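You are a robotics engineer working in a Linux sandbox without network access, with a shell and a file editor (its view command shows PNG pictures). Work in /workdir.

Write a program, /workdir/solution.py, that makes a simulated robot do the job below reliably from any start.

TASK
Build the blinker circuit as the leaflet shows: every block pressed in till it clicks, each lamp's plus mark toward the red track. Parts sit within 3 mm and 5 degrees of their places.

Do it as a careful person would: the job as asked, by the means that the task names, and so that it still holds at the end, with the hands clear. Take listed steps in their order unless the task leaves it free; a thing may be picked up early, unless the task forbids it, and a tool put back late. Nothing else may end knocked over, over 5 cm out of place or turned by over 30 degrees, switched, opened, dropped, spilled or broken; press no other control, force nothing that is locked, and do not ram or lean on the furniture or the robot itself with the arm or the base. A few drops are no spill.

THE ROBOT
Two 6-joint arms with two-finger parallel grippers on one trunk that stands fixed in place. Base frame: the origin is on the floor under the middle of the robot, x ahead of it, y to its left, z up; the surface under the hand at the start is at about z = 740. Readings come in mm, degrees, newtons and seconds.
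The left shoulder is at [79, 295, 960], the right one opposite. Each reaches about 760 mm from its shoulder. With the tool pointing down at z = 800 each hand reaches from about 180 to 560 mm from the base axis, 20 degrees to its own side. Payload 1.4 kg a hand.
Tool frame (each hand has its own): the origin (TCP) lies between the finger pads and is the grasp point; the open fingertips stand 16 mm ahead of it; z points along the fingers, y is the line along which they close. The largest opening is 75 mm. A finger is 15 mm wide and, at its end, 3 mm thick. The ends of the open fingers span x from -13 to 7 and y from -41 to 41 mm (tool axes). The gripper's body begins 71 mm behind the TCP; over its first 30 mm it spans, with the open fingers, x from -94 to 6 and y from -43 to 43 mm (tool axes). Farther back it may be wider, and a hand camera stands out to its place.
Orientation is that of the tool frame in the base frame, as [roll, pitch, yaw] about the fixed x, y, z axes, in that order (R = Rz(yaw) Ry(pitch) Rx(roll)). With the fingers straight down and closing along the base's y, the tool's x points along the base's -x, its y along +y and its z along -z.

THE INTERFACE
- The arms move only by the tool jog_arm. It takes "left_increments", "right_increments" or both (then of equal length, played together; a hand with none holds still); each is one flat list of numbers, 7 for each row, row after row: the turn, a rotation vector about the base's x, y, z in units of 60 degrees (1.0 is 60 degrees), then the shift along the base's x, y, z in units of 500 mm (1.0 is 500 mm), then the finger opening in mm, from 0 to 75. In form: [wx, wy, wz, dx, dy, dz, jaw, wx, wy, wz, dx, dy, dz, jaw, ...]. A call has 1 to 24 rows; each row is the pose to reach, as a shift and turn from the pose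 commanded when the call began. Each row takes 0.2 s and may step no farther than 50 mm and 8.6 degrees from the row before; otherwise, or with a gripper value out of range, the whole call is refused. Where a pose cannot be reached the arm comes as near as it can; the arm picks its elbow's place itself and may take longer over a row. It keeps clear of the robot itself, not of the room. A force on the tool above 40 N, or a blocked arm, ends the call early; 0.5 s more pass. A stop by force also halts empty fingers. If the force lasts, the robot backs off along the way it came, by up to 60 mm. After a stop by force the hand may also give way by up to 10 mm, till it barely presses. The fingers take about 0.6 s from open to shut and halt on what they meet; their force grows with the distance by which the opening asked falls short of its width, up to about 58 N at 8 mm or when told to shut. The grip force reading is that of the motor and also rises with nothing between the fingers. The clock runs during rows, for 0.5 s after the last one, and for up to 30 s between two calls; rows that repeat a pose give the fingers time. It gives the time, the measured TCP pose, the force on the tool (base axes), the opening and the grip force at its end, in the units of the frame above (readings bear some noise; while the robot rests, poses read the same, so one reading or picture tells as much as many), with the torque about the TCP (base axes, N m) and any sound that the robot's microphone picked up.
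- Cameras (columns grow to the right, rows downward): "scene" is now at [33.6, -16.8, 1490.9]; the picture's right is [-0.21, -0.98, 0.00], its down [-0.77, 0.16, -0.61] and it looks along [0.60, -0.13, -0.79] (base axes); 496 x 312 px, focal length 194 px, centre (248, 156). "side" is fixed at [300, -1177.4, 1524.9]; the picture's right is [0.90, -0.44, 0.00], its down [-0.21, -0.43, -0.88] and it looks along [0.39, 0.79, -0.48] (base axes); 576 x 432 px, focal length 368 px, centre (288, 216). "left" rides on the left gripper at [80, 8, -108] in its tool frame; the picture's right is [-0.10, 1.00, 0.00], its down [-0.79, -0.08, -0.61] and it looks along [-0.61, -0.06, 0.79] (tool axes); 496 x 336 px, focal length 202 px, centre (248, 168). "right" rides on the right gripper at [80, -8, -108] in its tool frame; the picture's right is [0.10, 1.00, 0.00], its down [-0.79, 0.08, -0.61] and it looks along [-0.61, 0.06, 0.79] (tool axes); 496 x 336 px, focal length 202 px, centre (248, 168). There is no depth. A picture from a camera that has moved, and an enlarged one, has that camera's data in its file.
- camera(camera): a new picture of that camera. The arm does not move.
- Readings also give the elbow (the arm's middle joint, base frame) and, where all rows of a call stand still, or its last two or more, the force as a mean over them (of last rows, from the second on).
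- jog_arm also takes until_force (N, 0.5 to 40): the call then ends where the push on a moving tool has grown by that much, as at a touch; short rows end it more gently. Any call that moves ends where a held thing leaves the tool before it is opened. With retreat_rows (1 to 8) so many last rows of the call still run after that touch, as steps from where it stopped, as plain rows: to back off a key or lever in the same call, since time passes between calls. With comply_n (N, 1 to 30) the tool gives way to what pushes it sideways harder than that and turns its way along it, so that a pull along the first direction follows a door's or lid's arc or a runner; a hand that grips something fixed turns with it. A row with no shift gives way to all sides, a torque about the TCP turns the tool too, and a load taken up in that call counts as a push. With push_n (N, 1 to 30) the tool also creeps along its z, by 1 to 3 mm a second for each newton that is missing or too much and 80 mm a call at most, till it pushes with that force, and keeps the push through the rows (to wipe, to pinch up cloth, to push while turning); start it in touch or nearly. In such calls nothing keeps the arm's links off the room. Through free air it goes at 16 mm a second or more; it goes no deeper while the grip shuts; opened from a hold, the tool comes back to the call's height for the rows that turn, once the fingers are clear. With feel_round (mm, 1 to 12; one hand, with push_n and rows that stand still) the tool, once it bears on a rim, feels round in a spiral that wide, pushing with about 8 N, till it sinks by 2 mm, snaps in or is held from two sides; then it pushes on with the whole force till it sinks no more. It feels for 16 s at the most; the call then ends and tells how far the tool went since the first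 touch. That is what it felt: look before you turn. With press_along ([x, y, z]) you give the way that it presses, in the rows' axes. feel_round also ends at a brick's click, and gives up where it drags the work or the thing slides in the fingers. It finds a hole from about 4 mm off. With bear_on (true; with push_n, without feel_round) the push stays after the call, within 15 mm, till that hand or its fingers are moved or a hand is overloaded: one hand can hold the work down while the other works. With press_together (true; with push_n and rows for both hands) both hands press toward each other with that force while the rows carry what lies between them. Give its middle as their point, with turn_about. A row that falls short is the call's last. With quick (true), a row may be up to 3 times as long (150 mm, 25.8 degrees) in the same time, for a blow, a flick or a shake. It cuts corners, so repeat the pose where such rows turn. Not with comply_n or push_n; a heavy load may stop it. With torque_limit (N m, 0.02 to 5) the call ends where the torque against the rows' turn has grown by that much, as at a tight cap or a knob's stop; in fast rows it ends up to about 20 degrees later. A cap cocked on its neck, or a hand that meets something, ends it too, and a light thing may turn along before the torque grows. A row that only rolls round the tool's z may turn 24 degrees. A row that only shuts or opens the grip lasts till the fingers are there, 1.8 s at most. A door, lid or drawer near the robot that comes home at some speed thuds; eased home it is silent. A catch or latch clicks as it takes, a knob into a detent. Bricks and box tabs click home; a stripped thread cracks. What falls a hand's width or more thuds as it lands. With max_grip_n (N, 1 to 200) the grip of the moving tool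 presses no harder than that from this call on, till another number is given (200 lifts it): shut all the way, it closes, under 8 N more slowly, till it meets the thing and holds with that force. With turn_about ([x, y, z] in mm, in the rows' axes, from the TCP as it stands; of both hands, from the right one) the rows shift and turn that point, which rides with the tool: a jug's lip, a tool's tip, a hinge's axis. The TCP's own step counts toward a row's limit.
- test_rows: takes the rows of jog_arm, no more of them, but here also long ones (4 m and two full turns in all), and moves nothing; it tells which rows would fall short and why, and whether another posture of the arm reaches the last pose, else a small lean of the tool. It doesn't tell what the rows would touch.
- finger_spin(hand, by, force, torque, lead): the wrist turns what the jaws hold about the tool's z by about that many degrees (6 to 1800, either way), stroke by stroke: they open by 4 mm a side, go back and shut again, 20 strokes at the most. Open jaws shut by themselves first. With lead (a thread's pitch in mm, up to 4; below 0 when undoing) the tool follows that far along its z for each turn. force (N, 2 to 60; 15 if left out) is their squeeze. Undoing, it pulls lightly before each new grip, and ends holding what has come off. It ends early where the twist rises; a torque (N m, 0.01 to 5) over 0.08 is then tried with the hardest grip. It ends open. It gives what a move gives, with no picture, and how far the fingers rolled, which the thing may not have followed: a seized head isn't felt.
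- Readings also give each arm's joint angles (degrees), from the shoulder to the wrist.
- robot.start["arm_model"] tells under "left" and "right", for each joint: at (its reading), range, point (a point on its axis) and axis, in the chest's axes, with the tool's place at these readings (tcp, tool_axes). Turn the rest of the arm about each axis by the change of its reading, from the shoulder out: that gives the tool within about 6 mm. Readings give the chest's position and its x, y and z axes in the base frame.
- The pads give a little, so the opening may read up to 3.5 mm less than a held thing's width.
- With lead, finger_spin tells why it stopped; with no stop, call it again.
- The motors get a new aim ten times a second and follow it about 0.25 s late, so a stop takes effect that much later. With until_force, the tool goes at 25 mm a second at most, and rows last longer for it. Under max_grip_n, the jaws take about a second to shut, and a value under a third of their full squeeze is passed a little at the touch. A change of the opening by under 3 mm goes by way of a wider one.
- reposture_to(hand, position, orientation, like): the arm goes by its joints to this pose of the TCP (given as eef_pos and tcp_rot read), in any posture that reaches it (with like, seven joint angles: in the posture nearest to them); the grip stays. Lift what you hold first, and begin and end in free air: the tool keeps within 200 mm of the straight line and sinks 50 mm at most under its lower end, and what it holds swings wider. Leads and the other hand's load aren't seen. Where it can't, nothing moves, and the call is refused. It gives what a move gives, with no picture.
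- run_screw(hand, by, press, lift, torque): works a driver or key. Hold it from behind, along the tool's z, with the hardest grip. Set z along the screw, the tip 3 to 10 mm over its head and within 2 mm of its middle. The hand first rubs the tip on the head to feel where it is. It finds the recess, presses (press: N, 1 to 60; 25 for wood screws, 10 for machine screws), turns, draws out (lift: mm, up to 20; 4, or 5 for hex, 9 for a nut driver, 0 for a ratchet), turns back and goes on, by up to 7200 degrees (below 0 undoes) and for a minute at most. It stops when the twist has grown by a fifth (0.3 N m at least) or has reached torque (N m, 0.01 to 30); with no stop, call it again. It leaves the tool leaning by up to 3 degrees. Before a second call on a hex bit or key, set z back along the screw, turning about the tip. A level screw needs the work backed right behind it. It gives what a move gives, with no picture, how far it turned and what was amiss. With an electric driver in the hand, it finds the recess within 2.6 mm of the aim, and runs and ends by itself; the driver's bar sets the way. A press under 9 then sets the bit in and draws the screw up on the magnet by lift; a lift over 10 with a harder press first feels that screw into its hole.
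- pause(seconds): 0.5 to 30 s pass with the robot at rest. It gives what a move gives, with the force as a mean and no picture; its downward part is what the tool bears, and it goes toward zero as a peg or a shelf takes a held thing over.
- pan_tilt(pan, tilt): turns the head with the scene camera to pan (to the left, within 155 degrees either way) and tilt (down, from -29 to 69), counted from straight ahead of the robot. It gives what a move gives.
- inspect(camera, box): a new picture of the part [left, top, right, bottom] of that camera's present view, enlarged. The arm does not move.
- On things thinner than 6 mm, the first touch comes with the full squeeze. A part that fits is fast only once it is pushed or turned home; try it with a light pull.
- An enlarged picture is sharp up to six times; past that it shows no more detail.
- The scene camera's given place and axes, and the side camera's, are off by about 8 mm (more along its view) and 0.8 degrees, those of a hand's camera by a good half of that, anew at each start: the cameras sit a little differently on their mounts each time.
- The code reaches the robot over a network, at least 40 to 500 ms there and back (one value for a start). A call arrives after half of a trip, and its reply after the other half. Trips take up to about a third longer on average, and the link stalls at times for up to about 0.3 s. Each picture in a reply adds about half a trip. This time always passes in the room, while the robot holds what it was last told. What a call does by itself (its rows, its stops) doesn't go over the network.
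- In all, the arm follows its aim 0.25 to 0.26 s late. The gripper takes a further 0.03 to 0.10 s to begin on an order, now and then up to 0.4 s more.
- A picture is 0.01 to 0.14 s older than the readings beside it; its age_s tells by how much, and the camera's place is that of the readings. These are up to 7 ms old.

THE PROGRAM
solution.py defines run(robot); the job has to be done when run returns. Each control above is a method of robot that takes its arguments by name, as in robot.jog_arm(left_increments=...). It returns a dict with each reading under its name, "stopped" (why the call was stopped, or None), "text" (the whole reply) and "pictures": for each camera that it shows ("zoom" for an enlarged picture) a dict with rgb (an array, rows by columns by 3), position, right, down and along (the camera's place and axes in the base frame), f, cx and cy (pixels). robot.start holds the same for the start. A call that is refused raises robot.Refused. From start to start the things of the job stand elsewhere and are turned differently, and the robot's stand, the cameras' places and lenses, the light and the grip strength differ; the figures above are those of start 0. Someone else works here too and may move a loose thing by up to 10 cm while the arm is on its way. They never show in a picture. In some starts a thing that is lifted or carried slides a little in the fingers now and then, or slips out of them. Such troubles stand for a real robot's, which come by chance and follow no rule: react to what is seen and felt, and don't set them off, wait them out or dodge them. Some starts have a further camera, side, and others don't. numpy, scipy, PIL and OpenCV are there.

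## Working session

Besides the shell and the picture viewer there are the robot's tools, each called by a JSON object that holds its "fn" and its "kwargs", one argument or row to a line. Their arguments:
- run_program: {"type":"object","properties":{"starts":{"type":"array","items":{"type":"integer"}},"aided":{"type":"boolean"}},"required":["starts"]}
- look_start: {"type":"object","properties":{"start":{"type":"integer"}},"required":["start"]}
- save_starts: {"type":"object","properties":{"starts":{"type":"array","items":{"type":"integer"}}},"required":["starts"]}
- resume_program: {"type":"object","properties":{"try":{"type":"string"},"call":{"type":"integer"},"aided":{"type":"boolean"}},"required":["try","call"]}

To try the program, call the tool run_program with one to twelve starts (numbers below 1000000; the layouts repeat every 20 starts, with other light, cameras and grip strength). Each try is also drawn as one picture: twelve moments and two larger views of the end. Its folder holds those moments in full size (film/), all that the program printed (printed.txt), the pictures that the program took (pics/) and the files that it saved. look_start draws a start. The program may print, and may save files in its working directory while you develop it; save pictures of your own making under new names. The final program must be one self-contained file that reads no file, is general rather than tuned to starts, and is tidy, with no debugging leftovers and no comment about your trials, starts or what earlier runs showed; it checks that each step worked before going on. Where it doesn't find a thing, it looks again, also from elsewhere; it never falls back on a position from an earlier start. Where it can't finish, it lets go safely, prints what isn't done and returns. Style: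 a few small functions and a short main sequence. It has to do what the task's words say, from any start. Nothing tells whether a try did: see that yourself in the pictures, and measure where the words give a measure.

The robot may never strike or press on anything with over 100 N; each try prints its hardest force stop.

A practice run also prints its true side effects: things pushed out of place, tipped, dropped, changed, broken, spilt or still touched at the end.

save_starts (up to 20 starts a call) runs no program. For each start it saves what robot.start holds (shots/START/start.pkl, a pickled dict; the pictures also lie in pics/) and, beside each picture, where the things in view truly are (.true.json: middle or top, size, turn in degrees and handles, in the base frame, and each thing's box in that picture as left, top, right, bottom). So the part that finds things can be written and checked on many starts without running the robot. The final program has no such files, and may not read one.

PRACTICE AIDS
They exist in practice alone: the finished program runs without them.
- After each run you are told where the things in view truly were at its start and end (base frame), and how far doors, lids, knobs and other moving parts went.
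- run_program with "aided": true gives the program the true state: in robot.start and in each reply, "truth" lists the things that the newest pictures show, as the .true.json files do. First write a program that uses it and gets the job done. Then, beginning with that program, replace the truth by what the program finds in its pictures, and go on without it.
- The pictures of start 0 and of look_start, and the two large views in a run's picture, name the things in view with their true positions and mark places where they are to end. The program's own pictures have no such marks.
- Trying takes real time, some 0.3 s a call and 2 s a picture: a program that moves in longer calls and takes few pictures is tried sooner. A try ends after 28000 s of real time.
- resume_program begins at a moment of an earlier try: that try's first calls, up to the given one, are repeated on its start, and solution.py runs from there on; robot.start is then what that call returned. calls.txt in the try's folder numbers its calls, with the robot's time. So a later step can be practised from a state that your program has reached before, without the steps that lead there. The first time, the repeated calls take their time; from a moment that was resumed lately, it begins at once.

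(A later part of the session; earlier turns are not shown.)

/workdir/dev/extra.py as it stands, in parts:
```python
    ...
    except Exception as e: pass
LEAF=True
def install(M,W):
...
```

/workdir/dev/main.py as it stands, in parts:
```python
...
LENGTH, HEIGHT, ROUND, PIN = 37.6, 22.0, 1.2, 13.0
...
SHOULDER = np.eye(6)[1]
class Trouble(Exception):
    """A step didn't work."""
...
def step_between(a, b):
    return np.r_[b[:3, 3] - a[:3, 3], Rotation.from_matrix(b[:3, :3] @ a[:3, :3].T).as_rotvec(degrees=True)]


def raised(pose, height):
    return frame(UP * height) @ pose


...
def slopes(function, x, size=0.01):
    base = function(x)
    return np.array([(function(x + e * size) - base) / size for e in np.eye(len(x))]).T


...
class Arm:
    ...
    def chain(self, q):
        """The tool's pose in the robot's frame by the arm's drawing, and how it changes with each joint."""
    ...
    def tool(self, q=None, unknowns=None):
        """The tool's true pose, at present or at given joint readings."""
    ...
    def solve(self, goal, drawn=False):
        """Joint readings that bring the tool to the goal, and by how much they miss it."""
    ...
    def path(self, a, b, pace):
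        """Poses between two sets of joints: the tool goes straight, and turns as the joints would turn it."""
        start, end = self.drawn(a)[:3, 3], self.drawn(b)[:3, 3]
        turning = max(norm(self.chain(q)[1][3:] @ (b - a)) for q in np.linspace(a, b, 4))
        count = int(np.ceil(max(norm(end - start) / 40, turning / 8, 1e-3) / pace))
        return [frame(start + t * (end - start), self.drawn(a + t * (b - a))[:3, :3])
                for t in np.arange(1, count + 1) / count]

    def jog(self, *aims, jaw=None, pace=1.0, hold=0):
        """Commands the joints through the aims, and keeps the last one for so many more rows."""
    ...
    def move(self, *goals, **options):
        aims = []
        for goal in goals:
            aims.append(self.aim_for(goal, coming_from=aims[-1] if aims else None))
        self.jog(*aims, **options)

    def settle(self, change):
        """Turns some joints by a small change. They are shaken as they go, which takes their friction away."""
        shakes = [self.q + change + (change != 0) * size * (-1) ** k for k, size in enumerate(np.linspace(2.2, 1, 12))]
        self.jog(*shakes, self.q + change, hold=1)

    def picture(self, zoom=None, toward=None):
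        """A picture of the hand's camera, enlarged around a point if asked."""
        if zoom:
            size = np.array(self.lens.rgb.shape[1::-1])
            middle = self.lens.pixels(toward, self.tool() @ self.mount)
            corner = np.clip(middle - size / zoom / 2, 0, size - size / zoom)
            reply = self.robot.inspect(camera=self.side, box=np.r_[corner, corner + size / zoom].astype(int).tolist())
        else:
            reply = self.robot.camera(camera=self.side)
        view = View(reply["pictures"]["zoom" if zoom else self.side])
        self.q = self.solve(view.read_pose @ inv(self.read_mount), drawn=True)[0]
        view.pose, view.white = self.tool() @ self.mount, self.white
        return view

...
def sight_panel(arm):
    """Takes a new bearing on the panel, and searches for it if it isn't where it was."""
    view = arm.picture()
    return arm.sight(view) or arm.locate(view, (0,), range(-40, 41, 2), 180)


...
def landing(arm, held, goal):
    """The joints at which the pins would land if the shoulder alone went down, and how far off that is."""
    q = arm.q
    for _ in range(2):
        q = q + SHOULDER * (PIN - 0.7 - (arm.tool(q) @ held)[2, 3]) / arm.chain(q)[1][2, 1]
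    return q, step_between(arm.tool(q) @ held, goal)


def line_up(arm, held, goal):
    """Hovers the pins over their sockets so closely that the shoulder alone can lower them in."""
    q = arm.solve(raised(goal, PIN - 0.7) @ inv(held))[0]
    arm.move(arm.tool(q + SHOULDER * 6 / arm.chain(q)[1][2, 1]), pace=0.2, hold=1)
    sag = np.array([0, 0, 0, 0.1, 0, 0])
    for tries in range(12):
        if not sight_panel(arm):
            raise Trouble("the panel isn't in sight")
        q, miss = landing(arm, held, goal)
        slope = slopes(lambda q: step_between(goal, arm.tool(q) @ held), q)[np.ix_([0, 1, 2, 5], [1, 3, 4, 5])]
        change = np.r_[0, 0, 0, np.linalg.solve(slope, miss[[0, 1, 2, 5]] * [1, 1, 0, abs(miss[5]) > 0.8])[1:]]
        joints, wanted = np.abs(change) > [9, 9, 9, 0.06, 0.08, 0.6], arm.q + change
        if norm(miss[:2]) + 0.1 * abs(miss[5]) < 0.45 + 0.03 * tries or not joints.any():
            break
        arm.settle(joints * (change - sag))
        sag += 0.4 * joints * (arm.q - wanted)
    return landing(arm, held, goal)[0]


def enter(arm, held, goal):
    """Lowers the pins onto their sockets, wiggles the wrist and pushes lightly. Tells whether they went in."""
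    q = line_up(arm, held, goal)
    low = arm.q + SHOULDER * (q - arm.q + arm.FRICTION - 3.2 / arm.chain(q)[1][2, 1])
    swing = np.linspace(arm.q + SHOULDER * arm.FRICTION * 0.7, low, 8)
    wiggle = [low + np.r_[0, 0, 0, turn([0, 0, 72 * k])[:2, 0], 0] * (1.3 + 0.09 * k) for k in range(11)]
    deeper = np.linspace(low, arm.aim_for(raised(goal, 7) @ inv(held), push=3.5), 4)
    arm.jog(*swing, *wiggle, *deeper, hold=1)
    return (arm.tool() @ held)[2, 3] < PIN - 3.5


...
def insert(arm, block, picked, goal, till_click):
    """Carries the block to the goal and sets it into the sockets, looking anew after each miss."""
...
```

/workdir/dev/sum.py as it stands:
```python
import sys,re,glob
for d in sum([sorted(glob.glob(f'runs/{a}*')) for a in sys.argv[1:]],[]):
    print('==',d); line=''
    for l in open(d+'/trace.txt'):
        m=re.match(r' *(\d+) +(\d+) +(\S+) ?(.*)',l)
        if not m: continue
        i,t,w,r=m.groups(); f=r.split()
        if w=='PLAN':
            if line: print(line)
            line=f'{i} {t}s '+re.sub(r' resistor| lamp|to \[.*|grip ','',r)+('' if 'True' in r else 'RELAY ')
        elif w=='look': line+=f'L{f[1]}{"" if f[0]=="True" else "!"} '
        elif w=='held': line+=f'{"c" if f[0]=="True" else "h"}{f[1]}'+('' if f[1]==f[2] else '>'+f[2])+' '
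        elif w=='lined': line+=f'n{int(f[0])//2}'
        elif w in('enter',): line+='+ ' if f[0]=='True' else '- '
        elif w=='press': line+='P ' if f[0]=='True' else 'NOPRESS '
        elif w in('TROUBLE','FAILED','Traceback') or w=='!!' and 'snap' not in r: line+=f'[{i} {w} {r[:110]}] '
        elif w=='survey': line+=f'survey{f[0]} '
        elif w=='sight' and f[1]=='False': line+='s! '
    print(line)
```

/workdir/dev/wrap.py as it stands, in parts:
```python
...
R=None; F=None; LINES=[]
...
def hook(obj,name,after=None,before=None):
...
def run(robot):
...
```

```bash
cd /workdir; for r in 024_start26 024_start27 022_start23 022_start25 021_start24; do echo $r; awk '/PLAN/{printf "%s%s: ", substr($4,1,3), ($5~/left/||$6~/left/)?"L":"R"} /lined/{printf "%s/n%d ",$NF,$4/2} END{print ""}' runs/$r/trace.txt; done
```

```text
024_start26
traL: 16.6/n3 traR: 15.5/n3 capR: 17.7/n5 19.2/n7 capL: 15.2/n3 yelL: 18.0/n4 yelR: 15.8/n3 bluR: 19.6/n2 17.7/n3 bluL: 14.7/n10 greL: 15.7/n3 greR: 19.6/n2 20.2/n2 redR: 12.0/n3 redL: 18.7/n3 keyR: 19.3/n3 15.7/n4 keyL: 7.0/n12 linL: 17.3/n4 
024_start27
traL: 18.4/n4 traR: 16.4/n3 capR: 17.1/n5 capL: 18.8/n5 yelL: 17.2/n2 19.5/n1 yelR: 16.4/n5 bluR: 16.9/n2 bluL: 15.0/n3 greL: 17.1/n3 greR: 16.5/n4 redR: 13.7/n1 redL: 20.7/n2 20.8/n1 keyR: 11.3/n9 keyL: 19.0/n10 14.4/n5 linL: 19.0/n3 19.3/n3 18.6/n5 17.1/n3 17.7/n4 
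022_start23
traL: 17.5/n3 18.5/n5 traR: 17.7/n3 capR: 16.2/n5 capL: 14.4/n7 14.5/n4 17.0/n2 16.2/n2 yelL: 18.4/n2 19.9/n2 yelR: 16.5/n3 bluR: 17.9/n5 bluL: 17.9/n4 19.6/n2 greL: 16.7/n2 greR: 16.4/n2 redR: 18.1/n2 13.4/n3 redL: 14.3/n7 keyR: 19.2/n2 13.9/n8 keyL: 17.9/n4 18.2/n1 12.3/n4 linL: 17.0/n3 16.6/n12 16.5/n3 17.1/n5 17.7/n4 18.5/n2 16.7/n3 18.8/n1 18.9/n2 16.4/n5 18.0/n12 18.0/n2 17.6/n2 17.4/n3 
022_start25
traL: 17.4/n3 18.3/n2 traR: 17.8/n2 capR: 17.8/n3 capL: 17.8/n3 20.1/n3 yelL: 16.4/n4 yelR: 18.0/n2 18.6/n2 bluR: 19.4/n4 20.6/n4 bluL: 12.0/n3 19.7/n2 13.6/n2 19.3/n3 19.0/n3 19.0/n3 11.8/n3 21.1/n2 greL: greL: greL: greL: greL: greL: greL: 
021_start24
traL: 17.9/n3 traR: 16.7/n2 capR: 20.5/n3 capL: 18.9/n4 yelL: 20.0/n3 yelR: 17.5/n3 bluR: 21.4/n3 23.1/n2 22.2/n3 bluL: 11.8/n2 greL: 16.3/n4 16.3/n2 greR: 20.8/n5 redR: 16.9/n2 redL: 20.7/n3 keyR: 13.0/n3 24.1/n2 24.3/n2 21.8/n3 24.4/n3 24.1/n3 23.0/n2 21.9/n5 23.3/n4 15.6/n3 24.0/n3 23.7/n2 23.7/n4 23.2/n3 23.4/n3 keyR: keyR: 
```

```bash
cd /workdir; cp dev/main.py dev/main_v3.py; python3 - <<'E'
s=open('dev/main.py').read()
def rep(a,b):
    global s
    assert s.count(a)==1,a
    s=s.replace(a,b)
a=s.index('    def settle('); b=s.index('    def picture(')
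s=s[:a]+'''    def settle(self, aim, joints):
        """Goes to a nearby aim while it shakes some joints, which takes their friction away."""
        self.jog(*[aim + joints * size * (-1) ** k for k, size in enumerate(np.linspace(2.2, 1, 12))], aim, hold=1)

'''+s[b:]
rep('''        q = q + SHOULDER * (PIN - 0.7 - (arm''','''        q = q + SHOULDER * (PIN + 0.3 - (arm''')
rep('''    q = arm.solve(raised(goal, PIN - 0.7) @ inv(held))[0]
    arm.move(arm.tool(q + SHOULDER * 6 / arm''','''    q = arm.solve(raised(goal, PIN) @ inv(held))[0]
    arm.move(arm.tool(q + SHOULDER * 7.5 / arm''')
rep('''        joints, wanted = np.abs(change) > [9, 9, 9, 0.06, 0.08, 0.6], arm.q + change
''','''        joints = np.abs(change) > [9, 9, 9, 0.06, 0.08, 0.6]
''')
rep('''        arm.settle(joints * (change - sag))
        sag += 0.4 * joints * (arm.q - wanted)
''','''        wanted = arm.q + joints * change
        arm.settle(wanted - sag, joints)
        sag += np.r_[0.8, 0.8, 0.8, 0.4 * joints[3:]] * (arm.q - wanted)
''')
rep('''    q = line_up(arm, held, goal)
    low = arm.q + SHOULDER * (q - arm.q + arm.FRICTION - 3.2 / arm.chain(q)[1][2, 1])
''','''    low = line_up(arm, held, goal) + SHOULDER * (arm.FRICTION + 0.55)
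''')
open('dev/main.py','w').write(s)
E
sed -n '/^def landing/,/^def press/p' dev/main.py; sed -i 's/^LEAF=True/LEAF=False/' dev/extra.py
```

```text
def landing(arm, held, goal):
    """The joints at which the pins would land if the shoulder alone went down, and how far off that is."""
    q = arm.q
    for _ in range(2):
        q = q + SHOULDER * (PIN + 0.3 - (arm.tool(q) @ held)[2, 3]) / arm.chain(q)[1][2, 1]
    return q, step_between(arm.tool(q) @ held, goal)


def line_up(arm, held, goal):
    """Hovers the pins over their sockets so closely that the shoulder alone can lower them in."""
    q = arm.solve(raised(goal, PIN) @ inv(held))[0]
    arm.move(arm.tool(q + SHOULDER * 7.5 / arm.chain(q)[1][2, 1]), pace=0.2, hold=1)
    sag = np.array([0, 0, 0, 0.1, 0, 0])
    for tries in range(12):
        if not sight_panel(arm):
            raise Trouble("the panel isn't in sight")
        q, miss = landing(arm, held, goal)
        slope = slopes(lambda q: step_between(goal, arm.tool(q) @ held), q)[np.ix_([0, 1, 2, 5], [1, 3, 4, 5])]
        change = np.r_[0, 0, 0, np.linalg.solve(slope, miss[[0, 1, 2, 5]] * [1, 1, 0, abs(miss[5]) > 0.8])[1:]]
        joints = np.abs(change) > [9, 9, 9, 0.06, 0.08, 0.6]
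        if norm(miss[:2]) + 0.1 * abs(miss[5]) < 0.45 + 0.03 * tries or not joints.any():
            break
        wanted = arm.q + joints * change
        arm.settle(wanted - sag, joints)
        sag += np.r_[0.8, 0.8, 0.8, 0.4 * joints[3:]] * (arm.q - wanted)
    return landing(arm, held, goal)[0]


def enter(arm, held, goal):
    """Lowers the pins onto their sockets, wiggles the wrist and pushes lightly. Tells whether they went in."""
    low = line_up(arm, held, goal) + SHOULDER * (arm.FRICTION + 0.55)
    swing = np.linspace(arm.q + SHOULDER * arm.FRICTION * 0.7, low, 8)
    wiggle = [low + np.r_[0, 0, 0, turn([0, 0, 72 * k])[:2, 0], 0] * (1.3 + 0.09 * k) for k in range(11)]
    deeper = np.linspace(low, arm.aim_for(raised(goal, 7) @ inv(held), push=3.5), 4)
    arm.jog(*swing, *wiggle, *deeper, hold=1)
    return (arm.tool() @ held)[2, 3] < PIN - 3.5


def press(arm, held, goal, till_click):
```

{"fn": "run_program", "kwargs": {
  "starts": [28,29,30,31]
}}

```text
start 28: the program ran to its end; ended at 903 s after 570 calls; force stops 0; side effects: none; picture: runs/025_start28/film.png
truly, at the start (base frame, mm): transistor block middle [496.0, 215.0, 774.0], turned -90.0 degrees; transistor block middle [336.0, -321.0, 774.0], turned 0.0 degrees; capacitor block middle [336.0, 215.0, 776.0], turned -90.0 degrees; capacitor block middle [496.0, -321.0, 776.0], turned -90.0 degrees; yellow resistor block middle [416.0, -255.0, 773.0], turned -90.0 degrees; yellow resistor block middle [336.0, 281.0, 773.0], turned 0.0 degrees; blue resistor block middle [416.0, 281.0, 773.0], turned -90.0 degrees; blue resistor block middle [496.0, -255.0, 773.0], turned 0.0 degrees; red lamp block middle [416.0, -321.0, 776.0], turned -90.0 degrees; green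 lamp block middle [416.0, 215.0, 776.0], turned 0.0 degrees; key block middle [336.0, -255.0, 774.0], turned -90.0 degrees; bridge block middle [496.0, 281.0, 770.0], turned -90.0 degrees; knurled nut middle [519.0, -445.0, 757.0], turned 180.0 degrees; socket panel middle [426.0, -20.0, 762.0], turned -90.0 degrees; blue work board middle [416.0, -20.0, 753.0], turned -90.0 degrees; red banana plug middle [520.0, 360.0, 746.0], turned 94.0 degrees
truly, at the end (base frame, mm): transistor block middle [376.0, 75.0, 782.0], turned -90.0 degrees; transistor block middle [375.0, -155.0, 782.0], turned -90.0 degrees; capacitor block middle [406.0, 28.0, 784.0], turned -90.0 degrees; capacitor block middle [405.0, -108.0, 784.0], turned -90.0 degrees; yellow resistor block middle [433.0, -155.0, 781.0], turned -89.0 degrees; yellow resistor block middle [434.0, 75.0, 781.0], turned -90.0 degrees; blue resistor block middle [466.0, -10.0, 781.0], turned -89.0 degrees; blue resistor block middle [465.0, -70.0, 781.0], turned 90.0 degrees; red lamp block middle [484.0, 75.0, 784.0], turned -90.0 degrees; green lamp block middle [483.0, -155.0, 784.0], turned -90.0 degrees; key block middle [518.0, 118.0, 783.0], turned -89.0 degrees; bridge block middle [334.0, 118.0, 779.0], turned -90.0 degrees; red banana plug middle [520.0, 360.0, 746.0], turned 94.0 degrees; red banana plug middle [520.0, 400.0, 746.0], turned 117.0 degrees; knurled nut middle [519.0, -445.0, 757.0], turned 180.0 degrees; socket panel middle [426.0, -20.0, 762.0], turned -90.0 degrees
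All blocks have clicked in.
snaps 12 misses 5 troubles 0

start 29: the program ran to its end; ended at 725 s after 465 calls; force stops 0; side effects: none; picture: runs/025_start29/film.png
truly, at the start (base frame, mm): transistor block middle [496.0, 215.0, 774.0], turned -90.0 degrees; transistor block middle [336.0, -321.0, 774.0], turned 0.0 degrees; capacitor block middle [336.0, 215.0, 776.0], turned -90.0 degrees; capacitor block middle [496.0, -321.0, 776.0], turned -90.0 degrees; yellow resistor block middle [416.0, -255.0, 773.0], turned -90.0 degrees; yellow resistor block middle [336.0, 281.0, 773.0], turned 0.0 degrees; blue resistor block middle [416.0, 281.0, 773.0], turned -90.0 degrees; blue resistor block middle [496.0, -255.0, 773.0], turned 0.0 degrees; red lamp block middle [416.0, -321.0, 776.0], turned -90.0 degrees; green lamp block middle [416.0, 215.0, 776.0], turned 0.0 degrees; key block middle [336.0, -255.0, 774.0], turned -90.0 degrees; bridge block middle [496.0, 281.0, 770.0], turned -90.0 degrees; socket panel middle [426.0, -20.0, 762.0], turned -90.0 degrees; blue work board middle [416.0, -20.0, 753.0], turned -90.0 degrees; red banana plug middle [520.0, 360.0, 746.0], turned 94.0 degrees; red banana plug middle [520.0, 400.0, 746.0], turned 117.0 degrees
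truly, at the end (base frame, mm): transistor block middle [376.0, 75.0, 782.0], turned -90.0 degrees; transistor block middle [376.0, -155.0, 782.0], turned -90.0 degrees; capacitor block middle [406.0, 28.0, 784.0], turned -90.0 degrees; capacitor block middle [406.0, -108.0, 784.0], turned -90.0 degrees; yellow resistor block middle [434.0, -155.0, 781.0], turned -90.0 degrees; yellow resistor block middle [434.0, 75.0, 781.0], turned -89.0 degrees; blue resistor block middle [466.0, -10.0, 781.0], turned -90.0 degrees; blue resistor block middle [466.0, -70.0, 781.0], turned 90.0 degrees; red lamp block middle [484.0, 75.0, 784.0], turned -90.0 degrees; green lamp block middle [484.0, -155.0, 784.0], turned -89.0 degrees; key block middle [518.0, 118.0, 783.0], turned -90.0 degrees; bridge block middle [334.0, 118.0, 779.0], turned -90.0 degrees; knurled nut middle [519.0, -445.0, 757.0], turned 180.0 degrees; socket panel middle [426.0, -20.0, 762.0], turned -90.0 degrees; blue work board middle [416.0, -20.0, 753.0], turned -90.0 degrees; red patch lead middle [670.0, 380.0, 742.0]
All blocks have clicked in.
snaps 12 misses 2 troubles 0

start 30: the program ran to its end; ended at 672 s after 428 calls; force stops 0; side effects: none; picture: runs/025_start30/film.png
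truly, at the start (base frame, mm): transistor block middle [496.0, 215.0, 774.0], turned -90.0 degrees; transistor block middle [336.0, -321.0, 774.0], turned 0.0 degrees; capacitor block middle [336.0, 215.0, 776.0], turned -90.0 degrees; capacitor block middle [496.0, -321.0, 776.0], turned -90.0 degrees; yellow resistor block middle [416.0, -255.0, 773.0], turned -90.0 degrees; yellow resistor block middle [336.0, 281.0, 773.0], turned 0.0 degrees; blue resistor block middle [416.0, 281.0, 773.0], turned -90.0 degrees; blue resistor block middle [496.0, -255.0, 773.0], turned 0.0 degrees; red lamp block middle [416.0, -321.0, 776.0], turned -90.0 degrees; green lamp block middle [416.0, 215.0, 776.0], turned 0.0 degrees; key block middle [336.0, -255.0, 774.0], turned -90.0 degrees; bridge block middle [496.0, 281.0, 770.0], turned -90.0 degrees; socket panel middle [426.0, -20.0, 762.0], turned -90.0 degrees; blue work board middle [416.0, -20.0, 753.0], turned -90.0 degrees; black banana plug middle [520.0, 488.0, 746.0], turned 112.0 degrees; black banana plug middle [520.0, 528.0, 746.0], turned 91.0 degrees
truly, at the end (base frame, mm): transistor block middle [375.0, 75.0, 782.0], turned -90.0 degrees; transistor block middle [375.0, -155.0, 782.0], turned -90.0 degrees; capacitor block middle [405.0, 28.0, 784.0], turned -90.0 degrees; capacitor block middle [405.0, -108.0, 784.0], turned -90.0 degrees; yellow resistor block middle [433.0, -155.0, 781.0], turned -89.0 degrees; yellow resistor block middle [433.0, 75.0, 781.0], turned -90.0 degrees; blue resistor block middle [465.0, -10.0, 781.0], turned -90.0 degrees; blue resistor block middle [465.0, -70.0, 781.0], turned 90.0 degrees; red lamp block middle [483.0, 75.0, 784.0], turned -90.0 degrees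; green lamp block middle [483.0, -155.0, 784.0], turned -90.0 degrees; key block middle [517.0, 118.0, 783.0], turned -90.0 degrees; bridge block middle [333.0, 118.0, 779.0], turned -90.0 degrees; red banana plug middle [520.0, 400.0, 746.0], turned 117.0 degrees; knurled nut middle [519.0, -445.0, 757.0], turned 180.0 degrees; yellow banana plug middle [520.0, 424.0, 746.0], turned -95.0 degrees; socket panel middle [425.0, -20.0, 762.0], turned -90.0 degrees
All blocks have clicked in.
snaps 12 misses 1 troubles 0

start 31: the program ran to its end; ended at 617 s after 431 calls; force stops 0; side effects: none; picture: runs/025_start31/film.png
truly, at the start (base frame, mm): transistor block middle [496.0, 215.0, 774.0], turned -90.0 degrees; transistor block middle [336.0, -321.0, 774.0], turned 0.0 degrees; capacitor block middle [336.0, 215.0, 776.0], turned -90.0 degrees; capacitor block middle [496.0, -321.0, 776.0], turned -90.0 degrees; yellow resistor block middle [416.0, -255.0, 773.0], turned -90.0 degrees; yellow resistor block middle [336.0, 281.0, 773.0], turned 0.0 degrees; blue resistor block middle [416.0, 281.0, 773.0], turned -90.0 degrees; blue resistor block middle [496.0, -255.0, 773.0], turned 0.0 degrees; red lamp block middle [416.0, -321.0, 776.0], turned -90.0 degrees; green lamp block middle [416.0, 215.0, 776.0], turned 0.0 degrees; key block middle [336.0, -255.0, 774.0], turned -90.0 degrees; bridge block middle [496.0, 281.0, 770.0], turned -90.0 degrees; socket panel middle [426.0, -20.0, 762.0], turned -90.0 degrees; blue work board middle [416.0, -20.0, 753.0], turned -90.0 degrees; red banana plug middle [520.0, 360.0, 746.0], turned 94.0 degrees; red banana plug middle [520.0, 400.0, 746.0], turned 117.0 degrees
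truly, at the end (base frame, mm): transistor block middle [376.0, 75.0, 782.0], turned -90.0 degrees; transistor block middle [375.0, -155.0, 782.0], turned -90.0 degrees; capacitor block middle [406.0, 28.0, 784.0], turned -91.0 degrees; capacitor block middle [405.0, -108.0, 784.0], turned -90.0 degrees; yellow resistor block middle [433.0, -155.0, 781.0], turned -90.0 degrees; yellow resistor block middle [434.0, 75.0, 781.0], turned -91.0 degrees; blue resistor block middle [466.0, -10.0, 781.0], turned -90.0 degrees; blue resistor block middle [465.0, -70.0, 781.0], turned 90.0 degrees; red lamp block middle [484.0, 75.0, 784.0], turned -90.0 degrees; green lamp block middle [483.0, -155.0, 784.0], turned -90.0 degrees; key block middle [518.0, 118.0, 783.0], turned -90.0 degrees; bridge block middle [334.0, 118.0, 779.0], turned -91.0 degrees; red banana plug middle [520.0, 360.0, 746.0], turned 94.0 degrees; red banana plug middle [520.0, 400.0, 746.0], turned 117.0 degrees; knurled nut middle [519.0, -445.0, 757.0], turned 180.0 degrees; yellow banana plug middle [520.0, 424.0, 746.0], turned -95.0 degrees
All blocks have clicked in.
snaps 12 misses 0 troubles 0
```

```bash
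cd /workdir; python3 dev/sum.py 025; for r in runs/025*; do awk '/PLAN/{printf "%s%s: ", substr($4,1,3), ($5~/left/||$6~/left/)?"L":"R"} /lined/{printf "%s ",$NF} END{print ""}' $r/trace.txt; done; grep -h "held False" runs/025*/trace.txt | sed 's/.*held False//; s/ at .*//' | tr -d '[]' | awk '{m=0; for(i=3;i<=8;i++) if($i*$i>9) m=1; if(m) print}'
```

```text
== runs/025_start28
survey6 survey12 
36 45s transistor left 0 L0.79 h0.74 n4+ P 
64 87s transistor right 0 L0.67 h0.82 n3+ P 
90 126s capacitor right 0 L0.7 h0.72 n7+ P 
121 175s capacitor left 180 L0.57 h0.68 n3+ P 
147 215s yellow left 0 s! L0.63 h0.75 n4+ P 
175 259s yellow right 0 L0.72 h0.83 n3- c0.76 n3+ P 
211 314s blue right 180 s! L0.77 h0.74 n8+ P 
245 369s blue left 0 L0.66 h0.78 n4+ P 
272 409s green left 180 RELAY L0.51 h0.69 n10+ P 
311 472s green right 0 L0.65 h0.77 n5- c0.84 n3+ P 
351 537s red right 90 RELAY L0.74 h0.83 n4+ P 
377 578s red left 0 L0.75 h0.76 n2+ P 
400 614s key right 0 RELAY L0.75 h0.74 n7+ P 
434 670s key left 180 L0.77 h0.66 n1- c0.53 n12- c0.61 n5- c0.7 h0.64>0.63 n12+ P 
531 839s link left 180 L0.57 h0.7 n10+ P 
== runs/025_start29
survey6 survey12 
36 47s transistor left 0 L0.78 h0.84 n3+ P 
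62 86s transistor right 0 L0.7 h0.86 n4+ P 
90 131s capacitor right 0 L0.48 h0.73 n3+ P 
115 169s capacitor left 180 L0.66 h0.68 n3+ P 
141 209s yellow left 0 s! L0.54 h0.79 n3+ P 
167 251s yellow right 0 L0.76 h0.84 n4+ P 
195 293s blue right 180 s! L0.73 h0.86 n2+ P 
217 327s blue left 0 L0.72 h0.71 n4+ P 
245 370s green left 180 RELAY L0.6 h0.69 n3+ P 
270 407s green right 0 L0.66 h0.78 n6+ P 
302 460s red right 90 RELAY L0.35 h0.73 n2+ P 
325 496s red left 0 L0.81 h0.71 n2- c0.68 n4+ P 
361 555s key right 0 RELAY L0.76 h0.8 n2- c0.8 n1+ P 
391 603s key left 180 L0.72 h0.61 n9+ P 
428 665s link left 180 L0.56 h0.64 n9+ P 
== runs/025_start30
survey6 survey12 
36 50s transistor left 0 L0.82 h0.69 n3+ P 
62 89s transistor right 0 L0.8 h0.79 n4+ P 
90 135s capacitor right 0 L0.73 h0.74 n4+ P 
116 176s capacitor left 180 L0.69 h0.75 n2+ P 
140 213s yellow left 0 s! L0.58 h0.71 n3+ P 
166 255s yellow right 0 L0.78 h0.87 n3- c0.81 n2+ P 
200 308s blue right 180 s! L0.72 h0.74 n3+ P 
224 346s blue left 180 s! L0.88 h0.88 n3+ P 
249 384s green left 180 RELAY L0.6 h0.66 n3+ P 
274 422s green right 0 s! L0.75 h0.8 n3+ P 
299 464s red right 90 RELAY L0.27 h0.78 n2+ P 
321 500s red left 0 L0.72 h0.76 n3+ P 
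347 542s key right 0 RELAY L0.68 h0.71 n2+ P 
371 580s key left 180 L0.67 h0.7 n6+ P 
402 632s link left 180 L0.52 h0.67 n3+ P 
== runs/025_start31
survey6 survey12 
36 43s transistor left 0 L0.86 h0.82 n5+ P 
66 86s transistor right 0 L0.71 h0.81 n2+ P 
90 121s capacitor right 0 L0.43 h0.7 n5+ P 
118 161s capacitor left 180 L0.73 h0.75 n4+ P 
146 203s yellow left 0 s! L0.62 h0.76 n2+ P 
170 238s yellow right 0 L0.67 h0.86 n3+ P 
196 273s blue right 180 s! L0.66 h0.79 n3+ P 
220 308s blue left 180 s! L0.75 h0.86 n3+ P 
246 344s green left 180 RELAY L0.71 h0.67 n7+ P 
278 392s green right 0 L0.49 h0.9 n2+ P 
302 427s red right 90 RELAY L0.2 h0.69 n2+ P 
325 460s red left 0 L0.81 h0.83 n2+ P 
349 496s key right 0 RELAY L0.56 h0.78 n4+ P 
377 539s key left 180 L0.69 h0.62 n3+ P 
403 578s link left 180 L0.54 h0.83 n4+ P 
traL: 19.3 traR: 18.5 capR: 19.5 capL: 19.7 yelL: 18.7 yelR: 20.2 19.3 bluR: 18.3 bluL: 18.4 greL: 15.3 greR: 20.5 20.6 redR: 15.3 redL: 18.6 keyR: 19.8 keyL: 20.2 14.0 13.8 5.2 linL: 16.8 
traL: 16.3 traR: 18.7 capR: 20.0 capL: 21.8 yelL: 19.8 yelR: 20.4 bluR: 21.3 bluL: 22.8 greL: 18.0 greR: 21.5 redR: 12.9 redL: 20.4 17.9 keyR: 20.7 17.6 keyL: 28.5 linL: 18.1 
traL: 18.8 traR: 19.7 capR: 18.2 capL: 20.5 yelL: 17.7 yelR: 20.2 18.2 bluR: 18.8 bluL: 13.3 greL: 17.9 greR: 21.6 redR: 13.1 redL: 20.8 keyR: 21.4 keyL: 14.5 linL: 17.3 
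traL: 20.7 traR: 19.1 capR: 18.8 capL: 22.0 yelL: 20.2 yelR: 20.3 bluR: 19.0 bluL: 22.2 greL: 20.1 greR: 19.9 redR: 15.8 redL: 19.9 keyR: 18.7 keyL: 19.7 linL: 19.0 
 0.83 0.83 -1.91  0.03  3.03  0.85 -1.76 -0.14
 0.73 0.73 -5.07 -0.18  1.44 -1.52 -0.4   0.14
```

```bash
cd /workdir; cat > dev/jl.py <<'E'
import pickle,numpy as np,sys,re
np.set_printoptions(precision=2,suppress=True,linewidth=200)
d=sys.argv[1]; L=pickle.load(open(f'runs/{d}/log.pkl','rb')); T={}
for l in open(f'runs/{d}/trace.txt'):
    m=re.match(r' *(\d+) +\d+ +(.*)',l)
    if m: T.setdefault(int(m[1]),[]).append(m[2])
for i in range(int(sys.argv[2]),int(sys.argv[3])):
    n,k,r=L[i]
    if n=='jog_arm':
        s=list(k)[0].split('_')[0]; rows=np.reshape(k[s+'_increments'],(-1,7)); print(i,len(rows),r[s+'_eef_pos'],np.delete(r[s+'_joint angles'],2),r[s+'_contact_force'])
    for t in T.get(i,[]): print('      ',i,t[:60] if 'sight' in t else t[:110])
E
python3 dev/jl.py 025_start28 444 530 | grep -v sight
```

```text
444 2 [335.9, 116.8, 861.3] [ 29.5  12.3 118.5  36.4  69.7 -56.1] [-0.1, 0.2, -2.9]
       444 picked 18.0 [-1.61  0.   -1.25  0.   -0.24 -0.  ]
445 5 [525.9, 122.8, 857.4] [ 18.2  50.1  60.4  59.8  68.5 -67.8] [-6.3, 1.9, -1.4]
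446 3 [507.6, 122.1, 827.2] [ 18.9  50.   67.2  55.7  68.3 -68. ] [6.8, -1.2, -0.2]
       448 held False 0.66 0.66 [ 0.12  1.93  1.95 -0.92  0.33  0.  ] at [ 82.86 141.17  32.44   0.12   1.3   90.04]
449 6 [518.5, 117.1, 813.5] [ 19.5  52.3  66.2  52.8  69.6 -67.5] [-7.9, 2.6, -0.2]
       450 lined 2 [ -0.02   0.4  -13.3   -0.12   0.    -0.13] h 20.2
451 24 [517.5, 119.3, 806.4] [ 19.2  53.2  66.2  52.6  69.5 -67.6] [1.7, 0.4, 8.9]
       451 enter False [ 0.64  0.2  13.22  0.17  0.02  0.04] [1.7, 0.4, 8.9]
       453 held True 0.53 0.53 [-0.11 -0.17 -0.34  1.43 -0.05  0.14] at [ 92.69 137.08  13.09   1.02  -1.2   90.26]
454 7 [513.8, 122.1, 813.7] [ 18.6  52.4  66.   54.6  68.2 -68.5] [-0.5, -0.5, -2.6]
455 3 [518.7, 120.2, 809.0] [ 18.6  52.3  67.3  51.7  68.2 -68.1] [8.1, -3.2, -0.2]
457 14 [519.2, 120.2, 808.4] [ 18.7  52.4  67.4  51.5  68.3 -68.1] [0.5, 0.2, -1.5]
459 14 [518.3, 120.1, 808.3] [ 18.7  52.4  67.4  51.6  68.4 -68.1] [0.7, 0.6, 0.4]
461 14 [517.9, 120.3, 808.3] [ 18.7  52.4  67.4  51.7  68.4 -68.1] [3.2, -0.8, 1.3]
463 14 [518.0, 120.4, 808.3] [ 18.7  52.4  67.4  51.7  68.4 -68.1] [3.8, -1.1, 0.9]
465 14 [517.9, 119.6, 808.3] [ 18.8  52.3  67.5  51.5  68.4 -68.1] [5.9, -2.3, 1.5]
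467 14 [518.3, 120.4, 808.3] [ 18.7  52.3  67.6  51.4  68.4 -68.1] [6.4, -2.4, 3.2]
469 14 [517.8, 119.8, 808.3] [ 18.8  52.2  67.8  51.3  68.3 -68.1] [2.3, -0.7, 0.8]
471 14 [518.1, 120.2, 808.2] [ 18.7  52.1  67.9  51.2  68.3 -68.1] [2.5, -0.8, 1.2]
473 14 [517.9, 119.8, 808.3] [ 18.7  52.   68.   51.   68.3 -68.1] [6.4, -0.7, 2.3]
475 14 [518.1, 120.3, 808.3] [ 18.7  51.9  68.3  50.8  68.2 -68.1] [6.0, -1.8, 2.3]
477 14 [517.9, 119.9, 808.3] [ 18.7  51.8  68.5  50.6  68.2 -68.1] [5.8, -2.0, 1.4]
479 14 [517.6, 119.5, 808.4] [ 18.7  51.5  69.1  50.1  68.2 -68.1] [6.5, -1.6, 2.0]
       479 lined 25 [ -0.05   0.97 -13.3    0.08   0.81  -0.  ] h 14.0
480 24 [518.2, 121.1, 806.6] [ 18.5  52.1  68.3  50.8  68.1 -68.4] [-7.9, 0.2, 5.4]
       480 enter False [ 0.65 -0.22 12.83  0.   -0.52 -0.27] [-7.9, 0.2, 5.4]
       482 held True 0.61 0.61 [-0.14  0.13 -0.1   0.66  0.3  -0.09] at [ 92.91 137.29  13.13   0.18  -0.63  89.85]
483 6 [515.8, 123.0, 817.2] [ 18.2  51.9  66.3  54.2  67.6 -68.4] [2.0, -0.9, -3.1]
484 3 [519.9, 120.0, 811.8] [ 18.4  51.6  68.1  50.8  67.5 -68.1] [6.6, -1.5, 0.0]
486 14 [518.8, 120.8, 810.1] [ 18.3  51.6  68.5  50.7  67.5 -68.1] [-2.8, 0.2, 0.1]
488 14 [519.3, 121.3, 810.2] [ 18.3  51.6  68.5  50.6  67.7 -68.1] [-1.5, 1.3, -1.2]
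490 14 [519.6, 119.9, 809.8] [ 18.3  51.6  68.6  50.3  67.4 -68.1] [4.0, -1.6, 0.0]
492 14 [517.2, 120.2, 808.6] [ 18.4  51.6  68.9  50.5  67.4 -68.1] [-0.7, 0.2, -0.1]
       493 lined 10 [ -0.02   0.4  -13.3    0.15   0.18  -0.21] h 13.8
494 24 [517.3, 120.6, 806.4] [ 18.4  51.9  68.8  50.4  67.5 -68.2] [-1.8, 1.2, 7.1]
       494 enter False [-0.25 -0.27 12.64 -0.03 -0.01  0.1 ] [-1.8, 1.2, 7.1]
       496 held True 0.7 0.7 [ 0.08  0.    0.05 -0.06  0.05  0.25] at [ 92.47 137.14  13.03  -0.23   0.08  90.46]
497 6 [514.8, 122.9, 815.7] [ 18.3  51.5  67.2  53.5  67.5 -68.7] [-0.3, 0.3, -2.8]
498 3 [528.1, 122.8, 836.3] [ 18.2  53.4  58.9  59.6  68.7 -68.7] [-6.4, 0.6, 0.3]
       500 held False 0.64 0.63 [-0.01  0.21  0.27 -0.86  0.67 -0.59] at [101.93 137.1   41.07  -0.42   0.79  89.25]
501 4 [516.9, 122.8, 809.3] [ 19.   52.   67.8  51.8  69.9 -67.2] [8.1, -1.2, -1.3]
503 14 [517.4, 122.1, 808.6] [ 18.8  52.1  67.8  51.5  69.3 -67.2] [-2.4, 0.0, -0.8]
505 14 [518.3, 120.2, 808.6] [ 18.9  52.1  67.9  51.   69.  -67.2] [-1.0, 0.2, -0.2]
507 14 [517.9, 121.4, 808.3] [ 18.8  52.1  67.9  51.2  69.1 -67.2] [2.2, -0.9, 0.1]
509 14 [516.7, 120.4, 807.1] [ 18.9  52.   68.2  51.   68.9 -67.2] [3.8, -1.5, -0.6]
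511 14 [516.6, 121.1, 805.6] [ 18.9  52.   68.7  50.5  69.  -67.2] [5.2, -0.8, -0.6]
513 14 [516.5, 121.3, 804.7] [ 18.8  52.   68.9  50.2  69.  -67.2] [5.4, -0.9, 0.2]
515 14 [516.2, 120.8, 802.9] [ 18.9  52.   69.4  49.7  69.  -67.2] [0.4, -0.6, -0.4]
517 14 [516.4, 121.3, 802.9] [ 18.8  52.   69.4  49.6  69.  -67.2] [4.4, -1.6, -1.2]
519 14 [516.5, 121.5, 801.5] [ 18.8  51.9  69.8  49.2  69.  -67.2] [4.3, -1.4, -1.4]
521 14 [516.4, 121.4, 801.6] [ 18.9  51.9  69.8  49.2  69.  -67.2] [6.5, -2.0, -0.4]
523 14 [516.3, 121.5, 801.7] [ 18.9  51.9  69.8  49.2  69.  -67.2] [3.4, 0.0, -0.9]
525 14 [516.3, 121.5, 801.3] [ 18.8  51.8  70.   49.   69.  -67.2] [6.8, -2.2, -1.4]
       525 lined 25 [ -2.52   0.6  -13.3    0.99   1.26  -0.13] h 5.2
526 24 [515.4, 120.4, 795.5] [ 19.3  53.2  68.7  49.9  69.8 -67.2] [-6.7, 2.0, 1.7]
       526 enter True [-1.21 -0.29  0.31  0.33  0.19 -0.06] [-6.7, 2.0, 1.7]
527 4 [516.6, 122.0, 794.2] [ 18.9  53.3  68.9  49.4  69.5 -67.3] [2.7, -0.5, 3.7]
       527 !! ['heard: snap']
       527 press True [-0.51  0.17 -0.87  0.    0.18  0.02] [2.7, -0.5, 3.7]
528 2 [516.9, 121.5, 795.2] [ 18.9  53.2  68.9  49.4  69.3 -67.2] [-2.9, 1.0, -0.3]
529 2 [516.8, 121.2, 795.3] [ 18.9  53.2  68.9  49.4  69.3 -67.2] [-4.0, 2.1, 0.2]
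```

```bash
cd /workdir; python3 dev/jl.py 025_start29 402 423 | grep -v sight; python3 dev/jl.py 025_start29 440 460 | grep -v sight
```

```text
402 5 [522.4, 115.8, 860.6] [ 20.4  47.9  63.4  57.3  72.5 -67.4] [-6.3, 3.0, -1.2]
403 3 [506.7, 117.4, 828.9] [ 20.8  48.2  69.9  52.9  72.2 -67.6] [5.4, -0.8, -0.7]
       405 held False 0.61 0.61 [ 0.2  -0.44  0.25 -1.23  0.2  -0.43] at [ 81.76 139.77  31.27  -0.11   1.68  89.8 ]
406 5 [517.7, 115.1, 819.3] [ 21.1  50.   68.9  50.6  73.7 -67.4] [-7.2, 2.6, 0.2]
408 14 [519.3, 114.2, 819.1] [ 21.   50.1  69.   50.1  73.3 -67.4] [4.4, -0.6, 1.1]
410 14 [518.4, 115.7, 819.2] [ 21.   50.1  68.9  50.5  73.6 -67.4] [-1.0, 0.8, 0.2]
412 14 [519.7, 115.0, 821.3] [ 21.   50.1  68.5  50.7  73.4 -67.4] [-2.4, 0.7, 0.3]
414 14 [522.3, 114.0, 823.8] [ 21.   50.1  67.9  50.7  73.4 -67.4] [-2.8, 0.9, 0.1]
416 14 [523.2, 113.9, 826.6] [ 20.9  50.2  67.   51.6  73.4 -67.4] [-7.9, 3.0, -0.4]
418 14 [520.4, 115.1, 825.8] [ 20.9  50.3  67.   52.4  73.4 -67.4] [-3.8, 1.5, 0.9]
420 14 [522.4, 113.7, 826.4] [ 21.   50.5  66.5  52.3  73.4 -67.4] [0.0, -0.2, 1.5]
422 14 [522.0, 114.6, 825.6] [ 20.9  50.6  66.5  52.4  73.5 -67.4] [-5.7, 1.2, 0.0]
       440 held False 0.64 0.64 [-0.19 -0.76  0.7  -0.87 -0.11  0.5 ] at [-103.15  140.12   35.44   -0.39    0.55   90.56
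441 5 [334.9, 115.9, 816.7] [ 32.5  16.9 124.   25.7  75.  -56.2] [-3.4, 0.7, 0.4]
443 14 [335.0, 114.8, 817.3] [ 32.5  16.9 123.9  25.6  74.7 -56.2] [-2.7, 0.8, -0.3]
445 14 [336.5, 113.7, 817.7] [ 32.5  16.9 123.9  25.1  74.7 -56.2] [-0.9, 0.4, 0.4]
447 14 [334.0, 114.7, 817.1] [ 32.6  17.  123.9  25.8  74.7 -56.2] [-2.0, 1.0, 0.6]
449 14 [334.3, 115.4, 817.5] [ 32.4  17.  123.8  26.   74.7 -56.2] [-1.9, 0.4, 0.5]
451 14 [335.5, 115.7, 817.3] [ 32.3  17.1 123.8  25.8  74.7 -56.2] [-3.3, 0.7, 0.3]
453 14 [335.8, 114.2, 816.7] [ 32.3  17.3 123.6  25.7  74.4 -56.2] [-0.9, -0.5, 1.0]
455 14 [336.1, 115.3, 815.8] [ 32.2  17.5 123.5  25.8  74.4 -56.3] [-3.5, 0.7, 1.0]
457 14 [334.5, 114.9, 816.3] [ 32.2  17.5 123.3  26.4  74.1 -56.2] [-2.0, 0.6, 1.4]
       458 lined 18 [  0.64   0.17 -13.31   0.37  -1.02  -0.  ] h 18.1
459 24 [331.2, 115.9, 799.9] [ 32.6  19.5 125.2  22.7  74.6 -56.1] [0.7, 0.2, 2.7]
       459 enter True [-0.84  0.2   2.   -0.33 -0.09 -0.04] [0.7, 0.2, 2.7]
```

```bash
cd /workdir; cat > dev/rp2.py <<'E'
import sys,os,pickle,shutil; sys.path.insert(0,'/workdir/dev')
import wrap, main as M, numpy as np
log=pickle.load(open(sys.argv[1]+'/log.pkl','rb')); os.makedirs('/tmp/rp'+sys.argv[1][-2:],exist_ok=True); os.chdir('/tmp/rp'+sys.argv[1][-2:])
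class Fake:
    replay=1; start=log[0][2]; Refused=type('Refused',(Exception,),{}); i=0
    def __getattr__(s,n):
        def f(**kw):
            s.i+=1; assert log[s.i][0]==n,(s.i,n,log[s.i][0]); return log[s.i][2]
        return f
S=[]
def af(r,b,arm,aim,joints): S.append((len(wrap.R.log)-1,arm.side,b,aim.copy(),joints.copy(),arm.q.copy()))
wrap.hook(M.Arm,'settle',af,lambda arm,*a:arm.q.copy())
wrap.run(Fake()); pickle.dump(S,open('settles.pkl','wb'))
E
(python3 dev/rp2.py runs/025_start29 & python3 dev/rp2.py runs/025_start28; wait) | tail -4; python3 - <<'E'
import pickle,numpy as np
np.set_printoptions(precision=2,suppress=True,linewidth=200,sign=' ',floatmode='fixed')
for i,s,q0,aim,j,q1 in pickle.load(open('/tmp/rp29/settles.pkl','rb')):
    if i>405: print(i,'cmd',aim-q0,j[3:].astype(int),'moved',q1-q0)
for i,s,q0,aim,j,q1 in pickle.load(open('/tmp/rp28/settles.pkl','rb')):
    if i>535 or 275<i<310: print(i,'cmd',aim-q0,j[3:].astype(int),'moved',q1-q0)
E
```

```text
All blocks have clicked in.
snaps 12 misses 2 troubles 0
All blocks have clicked in.
snaps 12 misses 5 troubles 0
408 cmd [ 0.00  0.00  0.00 -0.52 -0.19  0.00] [ 1  1  0] moved [-0.02 -0.19  0.39 -0.79 -0.25  0.05]
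410 cmd [ 0.02  0.15 -0.31  0.15  0.33  0.00] [ 1  1  0] moved [ 0.01 -0.26  0.36  0.03  0.47  0.15]
412 cmd [ 0.01  0.36 -0.60 -0.21 -0.19  0.00] [ 1  1  0] moved [-0.02 -0.29  0.04 -0.14 -0.15  0.07]
414 cmd [ 0.03  0.60 -0.64 -0.11 -0.04  0.00] [ 1  0  0] moved [-0.01 -0.30 -0.04 -0.43  0.06  0.05]
416 cmd [ 0.04  0.84 -0.60  0.58 -0.04  0.00] [ 1  0  0] moved [-0.01 -0.09 -0.61  0.66  0.12  0.08]
418 cmd [ 0.05  0.92 -0.12  0.43 -0.04  0.00] [ 1  0  0] moved [-0.02 -0.18  0.32  0.45  0.04  0.07]
420 cmd [ 0.07  1.06 -0.38 -0.36 -0.04  0.00] [ 1  0  0] moved [ 0.08 -0.05 -0.06 -0.44  0.08  0.10]
422 cmd [ 0.01  1.10 -0.33  0.25  0.11  0.00] [ 1  1  0] moved [-0.05 -0.14  0.37 -0.19  0.11  0.06]
443 cmd [ 0.00  0.00  0.00 -0.37 -0.23  0.00] [ 1  1  0] moved [ 0.04 -0.21  0.13 -0.19 -0.21  0.10]
445 cmd [-0.03  0.17 -0.10 -0.22 -0.01  0.00] [ 1  0  0] moved [ 0.06 -0.24  0.25 -0.71  0.17  0.14]
447 cmd [-0.08  0.36 -0.30  0.50 -0.01  0.00] [ 1  0  0] moved [ 0.17 -0.16  0.21  0.39  0.14  0.13]
449 cmd [-0.22  0.48 -0.46  0.00  0.21  0.00] [ 1  1  0] moved [-0.05 -0.22  0.11  0.03  0.20  0.14]
451 cmd [-0.18  0.66 -0.55 -0.22  0.00  0.00] [ 1  0  0] moved [-0.09 -0.15  0.21 -0.37  0.10  0.03]
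453 cmd [-0.11  0.77 -0.72 -0.00 -0.15  0.00] [ 1  1  0] moved [ 0.06  0.07  0.02 -0.32 -0.09  0.14]
455 cmd [-0.16  0.72 -0.74  0.44  0.08  0.00] [ 1  1  0] moved [-0.12  0.05  0.11 -0.11  0.14  0.08]
457 cmd [-0.06  0.68 -0.82  0.51 -0.22  0.00] [ 1  1  0] moved [ 0.07 -0.13 -0.02  0.30 -0.16  0.12]
288 cmd [ 0.00  0.00  0.00 -0.10 -0.19  0.00] [ 0  1  0] moved [-0.13  0.04 -0.14  0.19  0.03 -0.04]
290 cmd [ 0.10 -0.03  0.12 -0.10 -0.44  0.00] [ 0  1  0] moved [ 0.02  0.10 -0.16  0.33 -0.33 -0.17]
292 cmd [ 0.09 -0.11  0.25  0.03 -0.10  0.00] [ 1  0  0] moved [-0.09  0.02 -0.09  0.05 -0.02 -0.20]
294 cmd [ 0.16 -0.13  0.32  0.32 -0.10  0.00] [ 1  0  0] moved [-0.02  0.08 -0.13  0.49  0.01 -0.14]
296 cmd [ 0.18 -0.20  0.42  0.11 -0.10  0.00] [ 1  0  0] moved [-0.04  0.06 -0.15  0.27 -0.03 -0.19]
298 cmd [ 0.21 -0.25  0.54  0.17 -0.10  0.00] [ 1  0  0] moved [ 0.04  0.05 -0.02  0.39  0.02 -0.14]
300 cmd [ 0.17 -0.28  0.56  0.00 -0.10  0.00] [ 1  0  0] moved [ 0.01 -0.03  0.18 -0.01 -0.02 -0.08]
302 cmd [ 0.17 -0.26  0.41  0.06 -0.01  0.00] [ 1  1  0] moved [-0.02  0.07 -0.11  0.24  0.09 -0.19]
304 cmd [ 0.18 -0.31  0.50  0.13 -0.10  0.00] [ 1  0  0] moved [ 0.03 -0.01  0.10  0.19 -0.03 -0.13]
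546 cmd [ 0.00  0.00  0.00 -0.28 -0.09  0.00] [ 1  1  0] moved [-0.07  0.02 -0.10 -0.12 -0.08 -0.18]
548 cmd [ 0.06 -0.01  0.08  0.21 -0.12  0.00] [ 1  1  0] moved [ 0.01  0.08 -0.17  0.42  0.16 -0.05]
550 cmd [ 0.05 -0.08  0.22  0.07 -0.39  0.00] [ 1  1  0] moved [-0.10  0.04 -0.16  0.20 -0.25 -0.14]
552 cmd [ 0.13 -0.11  0.34  0.14 -0.37  0.00] [ 1  1  0] moved [ 0.08  0.02 -0.01  0.11 -0.11 -0.01]
554 cmd [ 0.07 -0.12  0.36  0.32 -0.18  0.00] [ 1  0  0] moved [ 0.02  0.03 -0.11  0.51 -0.01 -0.12]
556 cmd [ 0.05 -0.15  0.44  0.08 -0.18  0.00] [ 1  0  0] moved [ 0.01  0.09 -0.05  0.23 -0.02 -0.12]
558 cmd [ 0.04 -0.22  0.48  0.11 -0.18  0.00] [ 1  0  0] moved [ 0.05  0.04 -0.05  0.30 -0.00 -0.15]
560 cmd [-0.00 -0.25  0.52  0.09 -0.07  0.00] [ 1  1  0] moved [-0.01  0.06 -0.04  0.26  0.12 -0.17]
562 cmd [ 0.01 -0.29  0.56  0.09 -0.18  0.00] [ 1  0  0] moved [ 0.04  0.01  0.12  0.19  0.04 -0.11]
```

```bash
cd /workdir; cp dev/main.py dev/main_v4.py; python3 - <<'E'
s=open('dev/main.py').read()
a=s.index('def line_up('); b=s.index('def enter(')
s=s[:a]+'''def wrist_change(arm, held, goal, tolerance):
    """The turns of the wrist that would make the pins land in their sockets; none where they land near enough."""
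    q, miss = landing(arm, held, goal)
    slope = slopes(lambda q: step_between(goal, arm.tool(q) @ held), q)[np.ix_([0, 1, 2, 5], [1, 3, 4, 5])]
    change = np.linalg.solve(slope, miss[[0, 1, 2, 5]] * [1, 1, 0, abs(miss[5]) > 0.8])[1:]
    needed = norm(miss[:2]) + 0.1 * abs(miss[5]) > tolerance
    return np.r_[0, 0, 0, change * (np.abs(change) > [0.06, 0.08, 0.6]) * needed]


def line_up(arm, held, goal):
    """Hovers the pins over their sockets so closely that the shoulder alone can lower them in."""
    q = arm.solve(raised(goal, PIN) @ inv(held))[0]
    arm.move(arm.tool(q + SHOULDER * 7.5 / arm.chain(q)[1][2, 1]), pace=0.2, hold=1)
    sag, gain, wanted = np.array([0, 0, 0, 0.1, 0, 0]), 0, arm.q
    for tries in range(12):
        if not sight_panel(arm):
            raise Trouble("the panel isn't in sight")
        sag += gain * (arm.q - wanted)
        change = wrist_change(arm, held, goal, 0.45 + 0.03 * tries)
        if not change.any():
            break
        if (arm.tool() @ held)[2, 3] < PIN + 2.5:
            gain = 0
            arm.jog(arm.q - SHOULDER * (arm.FRICTION + 0.9 + 0.1 * tries), hold=1)
        else:
            gain, wanted = np.r_[0.6, 0.6, 0.6, 0.4 * (change[3:] != 0)], arm.q + change
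            arm.settle(wanted - sag, change != 0)
    return landing(arm, held, goal)[0]


'''+s[b:]
open('dev/main.py','w').write(s)
E
awk 'length>120' dev/main.py
```

```text
(no output)
```

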